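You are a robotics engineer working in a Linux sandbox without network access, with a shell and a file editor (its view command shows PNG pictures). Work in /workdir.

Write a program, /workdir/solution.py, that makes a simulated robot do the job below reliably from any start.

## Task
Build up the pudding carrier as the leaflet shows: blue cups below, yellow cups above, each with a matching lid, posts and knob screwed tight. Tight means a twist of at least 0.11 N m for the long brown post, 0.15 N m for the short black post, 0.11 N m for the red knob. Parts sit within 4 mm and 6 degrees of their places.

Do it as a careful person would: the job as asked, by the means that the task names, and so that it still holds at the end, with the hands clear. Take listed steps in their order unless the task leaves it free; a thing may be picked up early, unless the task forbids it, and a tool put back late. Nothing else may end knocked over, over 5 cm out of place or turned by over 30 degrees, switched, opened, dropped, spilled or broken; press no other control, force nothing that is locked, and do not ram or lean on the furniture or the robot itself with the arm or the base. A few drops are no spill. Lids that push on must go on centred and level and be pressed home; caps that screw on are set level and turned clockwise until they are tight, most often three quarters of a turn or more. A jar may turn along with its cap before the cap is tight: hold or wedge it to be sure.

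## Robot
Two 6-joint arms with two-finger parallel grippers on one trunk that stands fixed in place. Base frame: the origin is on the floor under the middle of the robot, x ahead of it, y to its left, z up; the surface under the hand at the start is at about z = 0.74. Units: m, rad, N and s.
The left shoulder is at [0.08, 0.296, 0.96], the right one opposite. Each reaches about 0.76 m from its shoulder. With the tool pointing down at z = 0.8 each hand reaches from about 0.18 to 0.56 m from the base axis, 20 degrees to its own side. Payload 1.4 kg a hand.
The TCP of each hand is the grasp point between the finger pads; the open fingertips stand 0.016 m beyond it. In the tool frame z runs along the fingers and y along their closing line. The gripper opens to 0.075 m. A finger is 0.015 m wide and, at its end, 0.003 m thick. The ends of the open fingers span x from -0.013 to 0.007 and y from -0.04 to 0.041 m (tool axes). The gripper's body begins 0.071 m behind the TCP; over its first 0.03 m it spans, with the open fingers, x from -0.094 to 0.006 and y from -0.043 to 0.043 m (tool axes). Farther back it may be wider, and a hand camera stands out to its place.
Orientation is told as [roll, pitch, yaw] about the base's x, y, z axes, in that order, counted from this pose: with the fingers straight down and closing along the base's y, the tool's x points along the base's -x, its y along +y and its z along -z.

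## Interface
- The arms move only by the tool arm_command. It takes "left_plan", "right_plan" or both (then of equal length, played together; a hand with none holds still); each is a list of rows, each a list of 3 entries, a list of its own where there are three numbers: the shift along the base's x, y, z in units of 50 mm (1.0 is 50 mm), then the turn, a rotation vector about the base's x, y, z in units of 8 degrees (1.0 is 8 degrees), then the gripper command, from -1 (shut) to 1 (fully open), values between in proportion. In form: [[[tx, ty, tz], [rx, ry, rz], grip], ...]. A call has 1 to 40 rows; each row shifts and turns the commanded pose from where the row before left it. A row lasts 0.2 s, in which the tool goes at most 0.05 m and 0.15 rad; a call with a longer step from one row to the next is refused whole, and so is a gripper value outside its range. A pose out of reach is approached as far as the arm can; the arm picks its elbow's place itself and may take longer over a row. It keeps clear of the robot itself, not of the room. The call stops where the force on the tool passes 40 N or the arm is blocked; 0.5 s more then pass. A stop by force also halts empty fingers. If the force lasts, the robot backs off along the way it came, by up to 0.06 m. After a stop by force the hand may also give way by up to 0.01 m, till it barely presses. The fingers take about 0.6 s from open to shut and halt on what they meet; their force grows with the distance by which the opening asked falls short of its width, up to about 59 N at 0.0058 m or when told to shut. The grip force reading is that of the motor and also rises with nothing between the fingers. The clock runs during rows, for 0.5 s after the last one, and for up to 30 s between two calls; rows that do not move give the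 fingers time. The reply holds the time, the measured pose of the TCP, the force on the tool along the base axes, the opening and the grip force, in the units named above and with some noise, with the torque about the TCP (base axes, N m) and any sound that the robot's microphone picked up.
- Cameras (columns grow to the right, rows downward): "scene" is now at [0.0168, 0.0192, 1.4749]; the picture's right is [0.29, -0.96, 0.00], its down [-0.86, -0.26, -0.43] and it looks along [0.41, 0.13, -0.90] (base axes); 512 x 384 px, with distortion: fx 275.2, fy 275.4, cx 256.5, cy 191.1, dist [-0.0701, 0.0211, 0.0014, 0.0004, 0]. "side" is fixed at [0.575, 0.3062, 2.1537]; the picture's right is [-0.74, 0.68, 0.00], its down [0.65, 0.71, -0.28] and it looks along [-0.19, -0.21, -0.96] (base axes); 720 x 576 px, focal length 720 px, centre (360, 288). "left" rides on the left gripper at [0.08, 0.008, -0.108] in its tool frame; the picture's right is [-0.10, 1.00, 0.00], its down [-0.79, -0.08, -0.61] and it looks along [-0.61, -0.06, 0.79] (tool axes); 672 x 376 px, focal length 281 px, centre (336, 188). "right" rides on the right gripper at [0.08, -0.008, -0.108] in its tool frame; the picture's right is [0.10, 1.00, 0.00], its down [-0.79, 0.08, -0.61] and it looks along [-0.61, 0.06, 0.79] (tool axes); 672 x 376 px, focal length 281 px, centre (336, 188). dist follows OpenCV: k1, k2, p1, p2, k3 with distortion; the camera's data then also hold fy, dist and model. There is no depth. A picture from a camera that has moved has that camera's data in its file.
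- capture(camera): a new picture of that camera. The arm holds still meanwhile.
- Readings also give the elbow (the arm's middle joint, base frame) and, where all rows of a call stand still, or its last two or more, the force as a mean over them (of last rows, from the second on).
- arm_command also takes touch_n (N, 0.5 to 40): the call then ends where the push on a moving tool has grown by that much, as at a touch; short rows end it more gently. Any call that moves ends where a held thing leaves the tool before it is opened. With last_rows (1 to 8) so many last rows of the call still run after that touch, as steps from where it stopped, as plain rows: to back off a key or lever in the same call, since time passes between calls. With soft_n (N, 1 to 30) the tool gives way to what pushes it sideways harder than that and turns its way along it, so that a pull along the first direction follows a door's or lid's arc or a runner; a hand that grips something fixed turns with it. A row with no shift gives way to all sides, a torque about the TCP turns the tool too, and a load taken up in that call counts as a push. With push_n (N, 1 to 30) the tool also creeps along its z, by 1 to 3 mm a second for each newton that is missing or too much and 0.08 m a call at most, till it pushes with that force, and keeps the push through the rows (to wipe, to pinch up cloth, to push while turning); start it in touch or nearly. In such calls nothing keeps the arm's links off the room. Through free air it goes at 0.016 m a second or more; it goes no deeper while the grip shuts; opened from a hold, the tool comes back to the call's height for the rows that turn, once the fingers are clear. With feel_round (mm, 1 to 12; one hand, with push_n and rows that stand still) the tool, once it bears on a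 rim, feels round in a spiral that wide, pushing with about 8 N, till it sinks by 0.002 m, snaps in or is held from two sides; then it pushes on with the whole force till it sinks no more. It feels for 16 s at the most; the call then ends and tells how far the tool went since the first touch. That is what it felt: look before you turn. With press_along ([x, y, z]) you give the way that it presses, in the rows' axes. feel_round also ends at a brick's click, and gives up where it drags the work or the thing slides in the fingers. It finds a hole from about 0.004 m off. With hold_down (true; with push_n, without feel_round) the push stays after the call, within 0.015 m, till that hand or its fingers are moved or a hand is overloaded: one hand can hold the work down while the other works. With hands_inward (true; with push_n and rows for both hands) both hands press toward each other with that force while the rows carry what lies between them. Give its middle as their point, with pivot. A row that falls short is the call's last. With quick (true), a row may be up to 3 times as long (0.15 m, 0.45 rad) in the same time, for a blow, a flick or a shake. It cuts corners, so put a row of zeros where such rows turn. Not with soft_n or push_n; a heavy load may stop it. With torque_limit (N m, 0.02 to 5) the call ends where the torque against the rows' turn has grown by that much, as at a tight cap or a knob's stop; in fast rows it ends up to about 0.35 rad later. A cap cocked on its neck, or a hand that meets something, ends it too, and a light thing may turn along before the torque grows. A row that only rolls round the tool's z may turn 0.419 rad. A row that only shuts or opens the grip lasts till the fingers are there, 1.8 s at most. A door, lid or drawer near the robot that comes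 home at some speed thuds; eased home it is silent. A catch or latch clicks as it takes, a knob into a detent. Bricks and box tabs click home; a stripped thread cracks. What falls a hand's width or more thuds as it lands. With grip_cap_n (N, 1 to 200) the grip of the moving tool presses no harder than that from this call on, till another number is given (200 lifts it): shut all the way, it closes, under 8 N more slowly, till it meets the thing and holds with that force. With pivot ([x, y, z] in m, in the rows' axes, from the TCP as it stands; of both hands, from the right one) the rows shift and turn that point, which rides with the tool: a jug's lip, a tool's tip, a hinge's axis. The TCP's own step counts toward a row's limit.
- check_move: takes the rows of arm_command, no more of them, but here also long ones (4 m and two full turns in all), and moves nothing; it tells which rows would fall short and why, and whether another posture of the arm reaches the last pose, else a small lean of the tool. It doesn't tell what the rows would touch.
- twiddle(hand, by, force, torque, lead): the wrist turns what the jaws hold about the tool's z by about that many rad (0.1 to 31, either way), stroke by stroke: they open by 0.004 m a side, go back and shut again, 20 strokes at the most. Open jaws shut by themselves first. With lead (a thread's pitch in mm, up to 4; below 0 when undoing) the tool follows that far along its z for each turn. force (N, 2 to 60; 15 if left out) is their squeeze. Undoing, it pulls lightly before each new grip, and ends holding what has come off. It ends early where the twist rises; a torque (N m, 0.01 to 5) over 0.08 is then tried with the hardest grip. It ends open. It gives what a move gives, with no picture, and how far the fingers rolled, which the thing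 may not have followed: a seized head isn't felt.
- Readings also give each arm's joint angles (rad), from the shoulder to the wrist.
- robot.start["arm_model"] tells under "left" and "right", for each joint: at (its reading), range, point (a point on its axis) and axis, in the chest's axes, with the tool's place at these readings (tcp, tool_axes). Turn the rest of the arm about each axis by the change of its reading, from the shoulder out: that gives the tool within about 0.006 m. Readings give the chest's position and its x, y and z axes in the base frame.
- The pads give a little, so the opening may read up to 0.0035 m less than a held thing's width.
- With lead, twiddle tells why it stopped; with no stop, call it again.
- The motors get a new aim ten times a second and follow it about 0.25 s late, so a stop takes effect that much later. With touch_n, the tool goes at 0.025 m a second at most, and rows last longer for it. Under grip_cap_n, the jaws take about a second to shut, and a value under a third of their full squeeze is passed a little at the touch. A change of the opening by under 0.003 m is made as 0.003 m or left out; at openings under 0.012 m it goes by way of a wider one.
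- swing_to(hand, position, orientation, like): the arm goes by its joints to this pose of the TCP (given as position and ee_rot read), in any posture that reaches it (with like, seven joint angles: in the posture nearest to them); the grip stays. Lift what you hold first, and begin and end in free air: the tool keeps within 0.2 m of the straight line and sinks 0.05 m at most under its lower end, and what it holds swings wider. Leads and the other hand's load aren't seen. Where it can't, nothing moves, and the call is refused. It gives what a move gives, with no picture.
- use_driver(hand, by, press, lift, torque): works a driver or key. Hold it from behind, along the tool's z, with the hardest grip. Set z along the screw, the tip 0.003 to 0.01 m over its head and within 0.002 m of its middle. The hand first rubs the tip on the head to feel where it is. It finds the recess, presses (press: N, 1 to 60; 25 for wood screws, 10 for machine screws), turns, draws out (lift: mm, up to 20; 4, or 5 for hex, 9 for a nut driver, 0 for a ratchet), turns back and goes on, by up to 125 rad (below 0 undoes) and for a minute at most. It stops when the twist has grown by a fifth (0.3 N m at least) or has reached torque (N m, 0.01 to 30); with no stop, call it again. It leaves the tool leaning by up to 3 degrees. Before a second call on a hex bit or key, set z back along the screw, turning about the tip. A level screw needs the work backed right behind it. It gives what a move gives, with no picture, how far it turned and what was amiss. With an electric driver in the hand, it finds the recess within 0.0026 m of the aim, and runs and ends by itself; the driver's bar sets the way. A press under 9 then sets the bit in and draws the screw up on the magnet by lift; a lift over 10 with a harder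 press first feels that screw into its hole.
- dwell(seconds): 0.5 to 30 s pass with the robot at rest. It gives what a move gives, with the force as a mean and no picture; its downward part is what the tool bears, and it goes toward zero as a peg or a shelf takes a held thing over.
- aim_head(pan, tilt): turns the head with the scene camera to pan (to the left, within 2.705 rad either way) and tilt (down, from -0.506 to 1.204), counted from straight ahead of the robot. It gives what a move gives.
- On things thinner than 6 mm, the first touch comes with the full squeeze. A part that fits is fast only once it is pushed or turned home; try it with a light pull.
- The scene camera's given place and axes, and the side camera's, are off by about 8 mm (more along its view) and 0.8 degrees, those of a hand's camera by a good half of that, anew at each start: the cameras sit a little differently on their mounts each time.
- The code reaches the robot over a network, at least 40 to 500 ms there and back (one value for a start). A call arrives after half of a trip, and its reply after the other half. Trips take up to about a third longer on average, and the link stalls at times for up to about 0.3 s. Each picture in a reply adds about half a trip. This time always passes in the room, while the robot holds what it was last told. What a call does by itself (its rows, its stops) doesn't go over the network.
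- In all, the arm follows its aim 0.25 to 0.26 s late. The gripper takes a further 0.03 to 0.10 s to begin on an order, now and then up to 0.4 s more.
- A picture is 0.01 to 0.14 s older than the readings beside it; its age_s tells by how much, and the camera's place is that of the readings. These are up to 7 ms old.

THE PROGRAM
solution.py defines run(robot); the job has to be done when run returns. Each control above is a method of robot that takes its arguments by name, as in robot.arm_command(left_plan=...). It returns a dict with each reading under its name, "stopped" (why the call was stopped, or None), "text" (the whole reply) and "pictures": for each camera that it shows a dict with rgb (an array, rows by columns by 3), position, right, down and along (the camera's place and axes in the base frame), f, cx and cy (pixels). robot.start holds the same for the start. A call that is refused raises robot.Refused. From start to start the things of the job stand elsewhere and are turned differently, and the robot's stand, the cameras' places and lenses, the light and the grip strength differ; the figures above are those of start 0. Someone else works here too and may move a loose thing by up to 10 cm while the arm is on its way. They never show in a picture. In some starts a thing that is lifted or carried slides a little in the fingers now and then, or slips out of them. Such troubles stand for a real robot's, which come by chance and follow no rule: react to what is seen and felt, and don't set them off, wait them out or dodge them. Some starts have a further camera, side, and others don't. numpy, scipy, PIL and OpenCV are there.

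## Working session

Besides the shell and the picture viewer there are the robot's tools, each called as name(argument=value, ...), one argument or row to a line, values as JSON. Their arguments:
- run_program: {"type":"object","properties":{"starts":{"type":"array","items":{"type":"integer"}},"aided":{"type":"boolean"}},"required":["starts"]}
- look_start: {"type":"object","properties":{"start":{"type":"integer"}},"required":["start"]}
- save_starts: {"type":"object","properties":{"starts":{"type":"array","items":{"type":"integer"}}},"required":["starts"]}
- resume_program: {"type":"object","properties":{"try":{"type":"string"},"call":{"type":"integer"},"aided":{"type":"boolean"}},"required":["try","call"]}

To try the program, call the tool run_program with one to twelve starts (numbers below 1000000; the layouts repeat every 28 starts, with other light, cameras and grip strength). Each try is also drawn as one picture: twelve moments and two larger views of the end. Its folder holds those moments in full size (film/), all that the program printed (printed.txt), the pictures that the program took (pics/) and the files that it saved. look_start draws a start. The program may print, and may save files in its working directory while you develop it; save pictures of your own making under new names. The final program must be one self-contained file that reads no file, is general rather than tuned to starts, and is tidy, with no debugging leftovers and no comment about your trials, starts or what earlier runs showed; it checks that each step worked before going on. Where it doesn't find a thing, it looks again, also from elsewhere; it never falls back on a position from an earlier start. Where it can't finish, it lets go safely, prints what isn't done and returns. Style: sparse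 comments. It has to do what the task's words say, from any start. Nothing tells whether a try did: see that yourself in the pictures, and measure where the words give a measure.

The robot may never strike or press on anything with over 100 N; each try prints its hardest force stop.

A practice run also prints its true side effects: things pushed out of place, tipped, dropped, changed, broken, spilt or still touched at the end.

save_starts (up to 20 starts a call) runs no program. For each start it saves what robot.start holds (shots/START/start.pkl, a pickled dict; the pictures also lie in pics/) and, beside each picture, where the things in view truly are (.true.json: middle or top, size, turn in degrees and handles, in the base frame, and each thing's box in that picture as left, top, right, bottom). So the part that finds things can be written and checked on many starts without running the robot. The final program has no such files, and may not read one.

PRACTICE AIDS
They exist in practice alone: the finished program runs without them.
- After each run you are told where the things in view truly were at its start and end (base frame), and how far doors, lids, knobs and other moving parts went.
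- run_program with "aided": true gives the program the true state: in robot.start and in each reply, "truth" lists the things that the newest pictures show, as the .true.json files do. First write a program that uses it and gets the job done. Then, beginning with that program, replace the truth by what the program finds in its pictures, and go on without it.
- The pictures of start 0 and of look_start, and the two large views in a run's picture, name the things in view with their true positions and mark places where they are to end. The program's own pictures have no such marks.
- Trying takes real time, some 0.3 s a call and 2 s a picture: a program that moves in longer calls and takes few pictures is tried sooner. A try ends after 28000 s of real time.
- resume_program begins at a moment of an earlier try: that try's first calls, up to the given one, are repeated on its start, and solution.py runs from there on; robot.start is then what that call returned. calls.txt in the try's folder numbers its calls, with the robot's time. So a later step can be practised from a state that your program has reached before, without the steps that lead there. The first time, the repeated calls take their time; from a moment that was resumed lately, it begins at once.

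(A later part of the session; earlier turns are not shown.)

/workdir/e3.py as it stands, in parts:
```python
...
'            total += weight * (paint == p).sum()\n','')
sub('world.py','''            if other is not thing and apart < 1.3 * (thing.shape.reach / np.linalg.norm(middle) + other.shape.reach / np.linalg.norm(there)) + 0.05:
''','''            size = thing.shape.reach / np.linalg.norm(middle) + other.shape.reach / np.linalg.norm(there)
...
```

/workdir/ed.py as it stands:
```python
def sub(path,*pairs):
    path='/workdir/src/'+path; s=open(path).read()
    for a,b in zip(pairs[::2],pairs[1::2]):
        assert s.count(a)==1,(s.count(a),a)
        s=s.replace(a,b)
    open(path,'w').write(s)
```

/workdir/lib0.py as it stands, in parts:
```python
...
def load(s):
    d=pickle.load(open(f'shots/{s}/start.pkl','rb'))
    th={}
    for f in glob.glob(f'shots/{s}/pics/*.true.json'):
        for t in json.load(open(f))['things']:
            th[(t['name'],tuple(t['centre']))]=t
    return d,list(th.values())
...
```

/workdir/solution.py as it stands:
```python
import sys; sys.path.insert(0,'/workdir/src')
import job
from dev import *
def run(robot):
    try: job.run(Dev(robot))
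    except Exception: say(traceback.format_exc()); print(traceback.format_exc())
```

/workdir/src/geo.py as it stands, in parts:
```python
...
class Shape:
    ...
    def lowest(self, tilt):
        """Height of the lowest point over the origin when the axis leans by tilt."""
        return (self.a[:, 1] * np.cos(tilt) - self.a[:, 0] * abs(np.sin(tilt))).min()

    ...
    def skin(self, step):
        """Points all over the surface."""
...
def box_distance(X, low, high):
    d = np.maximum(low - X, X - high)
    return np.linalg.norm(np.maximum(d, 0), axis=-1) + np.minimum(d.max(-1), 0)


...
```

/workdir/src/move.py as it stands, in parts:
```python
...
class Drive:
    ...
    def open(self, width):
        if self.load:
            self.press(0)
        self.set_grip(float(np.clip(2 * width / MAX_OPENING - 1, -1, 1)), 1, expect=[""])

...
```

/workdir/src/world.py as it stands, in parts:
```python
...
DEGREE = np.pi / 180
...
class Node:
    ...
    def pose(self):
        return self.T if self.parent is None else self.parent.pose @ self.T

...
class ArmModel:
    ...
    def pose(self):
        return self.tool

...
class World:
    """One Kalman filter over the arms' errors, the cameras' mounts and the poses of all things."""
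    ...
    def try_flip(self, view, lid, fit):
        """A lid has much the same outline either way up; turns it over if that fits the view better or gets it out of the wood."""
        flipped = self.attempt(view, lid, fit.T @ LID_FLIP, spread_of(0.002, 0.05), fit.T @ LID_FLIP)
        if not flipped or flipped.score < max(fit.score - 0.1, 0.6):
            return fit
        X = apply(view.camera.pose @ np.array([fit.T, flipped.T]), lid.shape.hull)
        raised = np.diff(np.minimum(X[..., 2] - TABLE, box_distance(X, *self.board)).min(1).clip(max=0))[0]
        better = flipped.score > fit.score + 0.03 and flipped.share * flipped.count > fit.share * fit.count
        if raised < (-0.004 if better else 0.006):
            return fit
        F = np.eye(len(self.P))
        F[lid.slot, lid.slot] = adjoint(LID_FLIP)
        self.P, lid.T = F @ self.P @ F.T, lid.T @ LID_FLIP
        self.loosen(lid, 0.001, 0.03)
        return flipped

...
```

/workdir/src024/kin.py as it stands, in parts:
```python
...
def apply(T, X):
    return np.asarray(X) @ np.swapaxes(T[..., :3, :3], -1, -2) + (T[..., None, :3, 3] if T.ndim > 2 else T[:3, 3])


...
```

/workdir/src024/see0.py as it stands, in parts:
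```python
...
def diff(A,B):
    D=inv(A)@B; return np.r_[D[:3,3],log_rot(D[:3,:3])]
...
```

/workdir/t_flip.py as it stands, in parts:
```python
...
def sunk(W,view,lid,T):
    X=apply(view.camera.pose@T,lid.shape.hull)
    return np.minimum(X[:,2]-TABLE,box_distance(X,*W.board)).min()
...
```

```bash
cd /workdir && sed -n 1,112p src/geo.py && sed -i 's/X=apply(view.camera.pose@T,lid.shape.hull)/X=apply(view.camera.pose@T,lid.shape.skin(0.004))/' t_flip.py && (timeout 560 python t_flip.py v/flipA.pkl $(cd runs; ls -d 027_*) > v/fa.txt 2>&1 &) ; cd /workdir; timeout 560 python t_flip.py v/flipB.pkl $(cd runs; ls -d 024_* 023_*) 2>&1 | tail -1; sleep 8; tail -1 v/fa.txt
```

```text
from kin import *
from scipy.spatial import ConvexHull
from scipy.spatial.distance import cdist

NOTHING, BLUE, YELLOW, WHITE, PUDDING, BROWN, BLACK, RED, STEEL, DARK = range(10)


def box(*spans):
    return np.array(list(itertools.product(*spans)), float)


class Shape:
    """Turned solids, each a centre and a profile of (r, z, paint) in mm that runs from below outward and up."""

    CELL, RIM = 0.0005, 0.06

    def __init__(self, *solids):
        rows, self.corners, self.solids = [], [], solids
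        for (x, y), profile in solids:
            first = len(rows)
            for a, b in zip(profile, profile[1:]):
                rows.append([x, y, a[0], a[1], b[0], b[1], a[2]])
            self.corners += [(max(i - 1, first), i, 0) for i in range(first, len(rows)) if rows[i][2] > 0]
            if rows[-1][4] > 0:
                self.corners.append((len(rows) - 1, len(rows) - 1, 1))
        rows = np.array(rows, float)
        self.centre, self.a, self.b = rows[:, :2] / 1000, rows[:, 2:4] / 1000, rows[:, 4:6] / 1000
        self.paint = rows[:, 6].astype(int)
        self.normal = unit((self.b - self.a)[:, ::-1] * [1, -1])
        self.height = self.a[:, 1].max()
        self.radius = self.a[:, 0].max()
        self.ledge = self.a[self.a[:, 0] == self.radius, 1].max()
        self.middle = np.array([0, 0, self.height / 2])
        self.reach = np.hypot(self.radius, self.height / 2)
        self.hull = box((-self.radius, self.radius), (-self.radius, self.radius), (0, self.height))
        self.fields = None

    def lowest(self, tilt):
        """Height of the lowest point over the origin when the axis leans by tilt."""
        return (self.a[:, 1] * np.cos(tilt) - self.a[:, 0] * abs(np.sin(tilt))).min()

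    def distance(self, X):
        """Signed distance of points given in the shape's own frame."""
        if self.fields is None:
            self.fields = []
            for centre, profile in self.solids:
                outline = (np.array(profile)[:, :2] / 1000 + [0, self.RIM]) / self.CELL
                solid = np.zeros((outline.max(0) + self.RIM / self.CELL).astype(int)[::-1], np.uint8)
                cv2.fillPoly(solid, [np.round(outline).astype(np.int32)], 1)
                outer, inner = (cv2.distanceTransform(m, cv2.DIST_L2, cv2.DIST_MASK_PRECISE) for m in (1 - solid, solid))
                self.fields.append((np.array(centre) / 1000, (outer - inner) * self.CELL))
        least = np.inf
        for (x, y), field in self.fields:
            r, z = np.hypot(X[..., 0] - x, X[..., 1] - y) / self.CELL, (X[..., 2] + self.RIM) / self.CELL
            i, j = np.clip(z + 0.5, 0, field.shape[0] - 1).astype(int), np.minimum(r + 0.5, field.shape[1] - 1).astype(int)
            least = np.minimum(least, field[i, j] + np.maximum(np.hypot(z - i, r - j) - 1, 0) * self.CELL * 0.7)
        return least

    def skin(self, step):
        """Points all over the surface."""
        out = []
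        for centre, a, b in zip(self.centre, self.a, self.b):
            for r, z in np.linspace(a, b, int(np.linalg.norm(b - a) / step) + 1, endpoint=False):
                t = np.linspace(0, 2 * np.pi, int(2 * np.pi * r / step) + 1, endpoint=False)
                out.append(np.c_[centre[0] + r * np.cos(t), centre[1] + r * np.sin(t), z + 0 * t])
        out = np.concatenate(out)
        return out[np.unique(np.round(out / (0.6 * step)), axis=0, return_index=True)[1]]

    def cast(self, eye, rays):
        """Depth and paint of the first hit of each ray, in the shape's own frame."""
        ox, oy = (eye[:2] - self.centre).T
        dx, dy, dz = rays[:, :1], rays[:, 1:2], rays[:, 2:]
        nr, nz = self.normal.T
        k0 = nr * self.a[:, 0] + nz * (self.a[:, 1] - eye[2])
        k1 = -nz * dz
        A = nr ** 2 * (dx * dx + dy * dy) - k1 * k1
        B = nr ** 2 * (ox * dx + oy * dy) - k0 * k1
        C = nr ** 2 * (ox * ox + oy * oy) - k0 * k0
        with np.errstate(all="ignore"):
            t = np.where(nr == 0, -k0 / k1, (-B - np.sign(nr) * np.sqrt(B * B - A * C)) / A)
            r, z = np.sqrt((ox + t * dx) ** 2 + (oy + t * dy) ** 2) - self.a[:, 0], eye[2] + t * dz - self.a[:, 1]
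            run = self.b - self.a
            along = (r * run[:, 0] + z * run[:, 1]) / (run ** 2).sum(1)
            t = np.where((t > 0) & (along >= 0) & (along <= 1) & (np.abs(r * nr + z * nz) < 1e-5), t, np.inf)
        first = t.argmin(1)
        depth = t[np.arange(len(t)), first]
        return depth, np.where(np.isfinite(depth), self.paint[first], NOTHING)

    def contours(self, eye, step):
        """Rows of point and tangent, on the outline and the borders between paints."""
        e = eye[:2] - self.centre
        rho, toward = np.linalg.norm(e, axis=1) + 1e-9, np.arctan2(e[:, 1], e[:, 0])
        nr, nz = self.normal.T
        lean = nz * (eye[2] - self.a[:, 1]) - nr * self.a[:, 0]
        out = []
        for i, j, end in self.corners:
            r, z = (self.b if end else self.a)[j]
            n = int(min(max(2 * np.pi * r / step, 12), 150))
            t = np.arange(n) * 2 * np.pi / n
            near, far = (nr[k] * rho[k] * np.cos(t) + lean[k] > 0 for k in (i, j))
            t = t[near | far if i == j or self.paint[i] != self.paint[j] else near != far] + toward[j]
            c, s, zero = np.cos(t), np.sin(t), 0 * t
            out.append([self.centre[j, 0] + r * c, self.centre[j, 1] + r * s, z + zero, -s, c, zero])
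        for j in np.flatnonzero(np.abs(lean) < np.abs(nr) * rho):
            run = self.b[j] - self.a[j]
            n = int(np.hypot(*run) / step + 0.7)
            along = (np.arange(n) + 0.5) / max(n, 1)
            (r, z), (dr, dz) = (self.a[j] + along[:, None] * run).T, unit(run)
            for side in (-1, 1):
                t = toward[j] + side * np.arccos(-lean[j] / (nr[j] * rho[j])) + 0 * r
                c, s = np.cos(t), np.sin(t)
                out.append([self.centre[j, 0] + r * c, self.centre[j, 1] + r * s, z, dr * c, dr * s, dz + 0 * r])
024_start9 142
027_start119 105
```

```bash
cd /workdir && python - <<'E'
import pickle,numpy as np
D=pickle.load(open('v/flipA.pkl','rb'))+pickle.load(open('v/flipB.pkl','rb'))
seen=set()
for d in D:
    k=(d['run'],d['name'],d['true']//3)
    if k not in seen and d['size']>25: seen.add(k); print(d['run'],d['n'],d['true'],round(d['now']),np.round(np.array(d['sunk'])*1000,1))
S=np.array([d['sunk'] for d in D])*1000; print(np.percentile(S,[1,10,50,90,99],axis=0).round(1))
E
grep -h "lid.*tilt 1[0-9][0-9]" runs/*/dev.txt | cut -c1-150 | head; grep -l "lid.*tilt 1[0-9][0-9]" runs/*/dev.txt
```

```text
027_start106 43 32 31 [ 1.  -5.4]
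027_start106 72 35 34 [ -0.2 -10.2]
027_start106 419 29 29 [ 0.4 -4.3]
027_start108 365 30 31 [ 0.7 -4.1]
027_start112 37 40 40 [-0.7 -7.7]
027_start114 264 32 34 [ 0.1 -6.9]
027_start114 266 30 31 [-0.4 -6.6]
027_start116 49 33 33 [-0.9 -8.8]
027_start116 250 30 32 [-0.6 -8.1]
027_start116 273 37 41 [-0.9 -6.2]
023_start10 538 33 33 [ 1.5 -6. ]
023_start2 66 35 34 [-0.3 -8.6]
023_start2 349 30 150 [ 0.3 -3.8]
023_start2 351 32 34 [-0.7 -9.5]
024_start11 345 31 33 [-0.  -7.5]
024_start15 313 35 41 [-0.5 -8.3]
024_start16 364 35 39 [ 0.3 -7.5]
024_start17 275 0 11 [ -0.8 -13.2]
024_start17 299 32 36 [-0.9 -4.4]
024_start3 446 0 22 [ -3.2 -14. ]
024_start4 60 39 40 [-0.5 -8.9]
024_start4 269 31 32 [ 0.9 -4.1]
024_start4 314 36 39 [-1.3 -9.1]
024_start8 375 30 31 [-0.2 -8.4]
024_start9 247 31 33 [-1.7 -9. ]
[[ -3.5 -11.9]
 [ -1.3  -9.1]
 [ -0.2  -6.9]
 [  0.9  -4.6]
 [  1.5  -3.4]]
359|898 take blue lid left [0.492 0.387 0.751] cost 15.40 tilt 150.90 tool 46.94 [ 0.388 -0.185  0.775]
378|963 take blue lid left [ 0.39  -0.184  0.767] cost 11.09 tilt 141.29 tool 41.86 [ 0.392 -0.185  0.765]
runs/023_start2/dev.txt
```

```bash
cd /workdir && python - <<'E'
from ed import sub
sub('world.py','lid.shape.hull)\n        raised','lid.shape.skin(0.004))\n        raised','raised < (-0.004 if better else 0.006)','raised < (-0.002 if better else 0.003)')
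import pickle,numpy as np
D=pickle.load(open('v/flipA.pkl','rb'))+pickle.load(open('v/flipB.pkl','rb'))
def flips(a,b,sa,sb,new):
    better=b[0]>a[0]+.03 and b[1]*b[2]>a[1]*a[2]
    if not new: return better and b[0]>.6
    if b[0]<max(a[0]-.1,.6): return False
    return min(sb,0)-min(sa,0)>=(-.002 if better else .003)
for new in (0,1):
    print('wrong flips',sum(flips(d['up'],d['dn'],*d['sunk'],new) for d in D),'flips back',sum(flips(d['dn'],d['up'],*d['sunk'][::-1],new) for d in D),'of',len(D))
import sys; sys.path.insert(0,'/workdir/src')
from job import *
k=KINDS['blue lid']; W=World(); W.home=np.array([.45,0,BOARD])
for lean in (130,135,140,145,150,155,160,180):
    a=lean*DEGREE; T=pose(rot(1,a),(.4,.2,BOARD-k.shape.lowest(a)))
    X=apply(np.array([T,T@LID_FLIP]),k.shape.skin(.004)); d=np.minimum(X[...,2]-TABLE,box_distance(X,*W.board)).min(1); print(lean,d.round(4),np.diff(d.clip(max=0)))
E
```

```text
wrong flips 9 flips back 174 of 247
wrong flips 0 flips back 213 of 247
130 [0.0014 0.    ] [0.]
135 [ 0.0016 -0.    ] [-1.11022302e-16]
140 [0.     0.0001] [0.]
145 [0.     0.0025] [0.]
150 [0.     0.0044] [0.]
155 [0.     0.0058] [0.]
160 [0.     0.0071] [0.]
180 [0.     0.0118] [0.]
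```

```bash
cd /workdir && python build.py && python lint.py | grep -v shadows; wc solution.py; cat build.py; sed -n 1,60p solution.py; grep -n "#" solution.py | cut -c1-170
```

```text
2568 lines; longest 145
  2568  16484 132020 solution.py
"""python build.py [dev]: writes solution.py (single file)."""
import re,sys,ast
MODS=[('kin','Poses and the arms\' kinematics'),('geo','Shapes and lenses'),('parts','The parts of the carrier'),('body','The robot\'s own shape'),
      ('see','Fitting models to pictures'),('world','What is where'),('move','Moving an arm'),('plan','Planning grips and ways'),
      ('look','Looking round'),('handle','Taking and placing'),('screw','Screwing'),('job','The job')]
HEAD='''"""Builds up the pudding carrier.

Models of the parts are fitted to the cameras' pictures, and one filter keeps track of the parts and of where the arms
truly are. Each part is brought to its place, by new grips if need be, and checked there; posts and knob are turned in
strokes till they stand their torque. After any setback the job looks again and goes on from what it sees.
"""
import contextlib
import itertools

import cv2
import numpy as np
from scipy.sparse.csgraph import dijkstra
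from scipy.spatial import ConvexHull
from scipy.spatial.distance import cdist
from scipy.spatial.transform import Rotation
'''
out=HEAD
for m,title in MODS:
    L=[l for l in open('/workdir/src/%s.py'%m).read().split('\n') if not l.rstrip().endswith('#dev') and not re.match(r'(from \S+ )?import ',l)]
    out+='\n\n# --- %s ---\n\n'%title+'\n'.join(L).strip('\n')+'\n'
ast.parse(out)
open('/workdir/solution.py','w').write(out)
print(out.count('\n'),'lines; longest',max(map(len,out.split('\n'))))
"""Builds up the pudding carrier.

Models of the parts are fitted to the cameras' pictures, and one filter keeps track of the parts and of where the arms
truly are. Each part is brought to its place, by new grips if need be, and checked there; posts and knob are turned in
strokes till they stand their torque. After any setback the job looks again and goes on from what it sees.
"""
import contextlib
import itertools

import cv2
import numpy as np
from scipy.sparse.csgraph import dijkstra
from scipy.spatial import ConvexHull
from scipy.spatial.distance import cdist
from scipy.spatial.transform import Rotation


# --- Poses and the arms' kinematics ---

SIDE = {"left": 1.0, "right": -1.0}
UP = np.array([0.0, 0.0, 1.0])
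TOOL_DOWN = np.diag([-1.0, 1.0, -1.0])
SHOULDER_Z, SHOULDER_OUT = 0.96, 0.02
UPPER_ARM, FOREARM, ELBOW_BEND, WRIST = 0.264, 0.2522, 0.2402, 0.074
TCP_OFFSET = np.array([0.044, 0.0, 0.1663])
Q_LOW = np.array([-2.5, -1.536, 0.2402, -1.536, -1.536, -2.059])
Q_HIGH = np.array([2.5, 2.059, 3.054, 1.536, 1.536, 2.059])


def other_than(hand):
    return "left" if hand == "right" else "right"


def unit(v):
    v = np.asarray(v, float)
    return v / np.maximum(np.linalg.norm(v, axis=-1, keepdims=True), 1e-12)


def rot(axis, angle):
    angle = np.asarray(angle, float)
    c, s = np.cos(angle), np.sin(angle)
    i, j = (axis + 1) % 3, (axis + 2) % 3
    R = np.zeros(angle.shape + (3, 3))
    R[..., axis, axis] = 1
    R[..., i, i], R[..., j, j], R[..., j, i], R[..., i, j] = c, c, s, -s
    return R


def exp_rot(w):
    return cv2.Rodrigues(np.asarray(w, float))[0]


def log_rot(R):
    return Rotation.from_matrix(R).as_rotvec()


def pose(R=None, p=(0, 0, 0)):
    R = np.eye(3) if R is None else np.asarray(R)
    T = np.zeros(np.broadcast_shapes(R.shape[:-2], np.shape(p)[:-1]) + (4, 4))
    T[..., :3, :3], T[..., :3, 3], T[..., 3, 3] = R, p, 1
18:# --- Poses and the arms' kinematics ---
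203:# --- Shapes and lenses ---
416:# --- The parts of the carrier ---
476:# --- The robot's own shape ---
478:# A finger in the tool frame (mm): z, the pad's back edge in x, the finger's thickness.
558:# --- Fitting models to pictures ---
740:# --- What is where ---
747:# How a joint's true angle differs from its reading (mrad, mean and spread): an offset, sag per N m,
748:# backlash by the last direction, wind-up per 10 mrad of lag, and a part that drifts as the arm moves.
1281:# --- Moving an arm ---
1449:# --- Planning grips and ways ---
1453:# Where the middle of the held band lies on the pad (tool x, z), and what such a shallow grip costs.
1850:# --- Looking round ---
1852:# A hand's first views: the point looked at (from the base, ahead and to the hand's side), the distance and the heading.
1989:# --- Taking and placing ---
2144:# --- Screwing ---
2286:# --- The job ---
```

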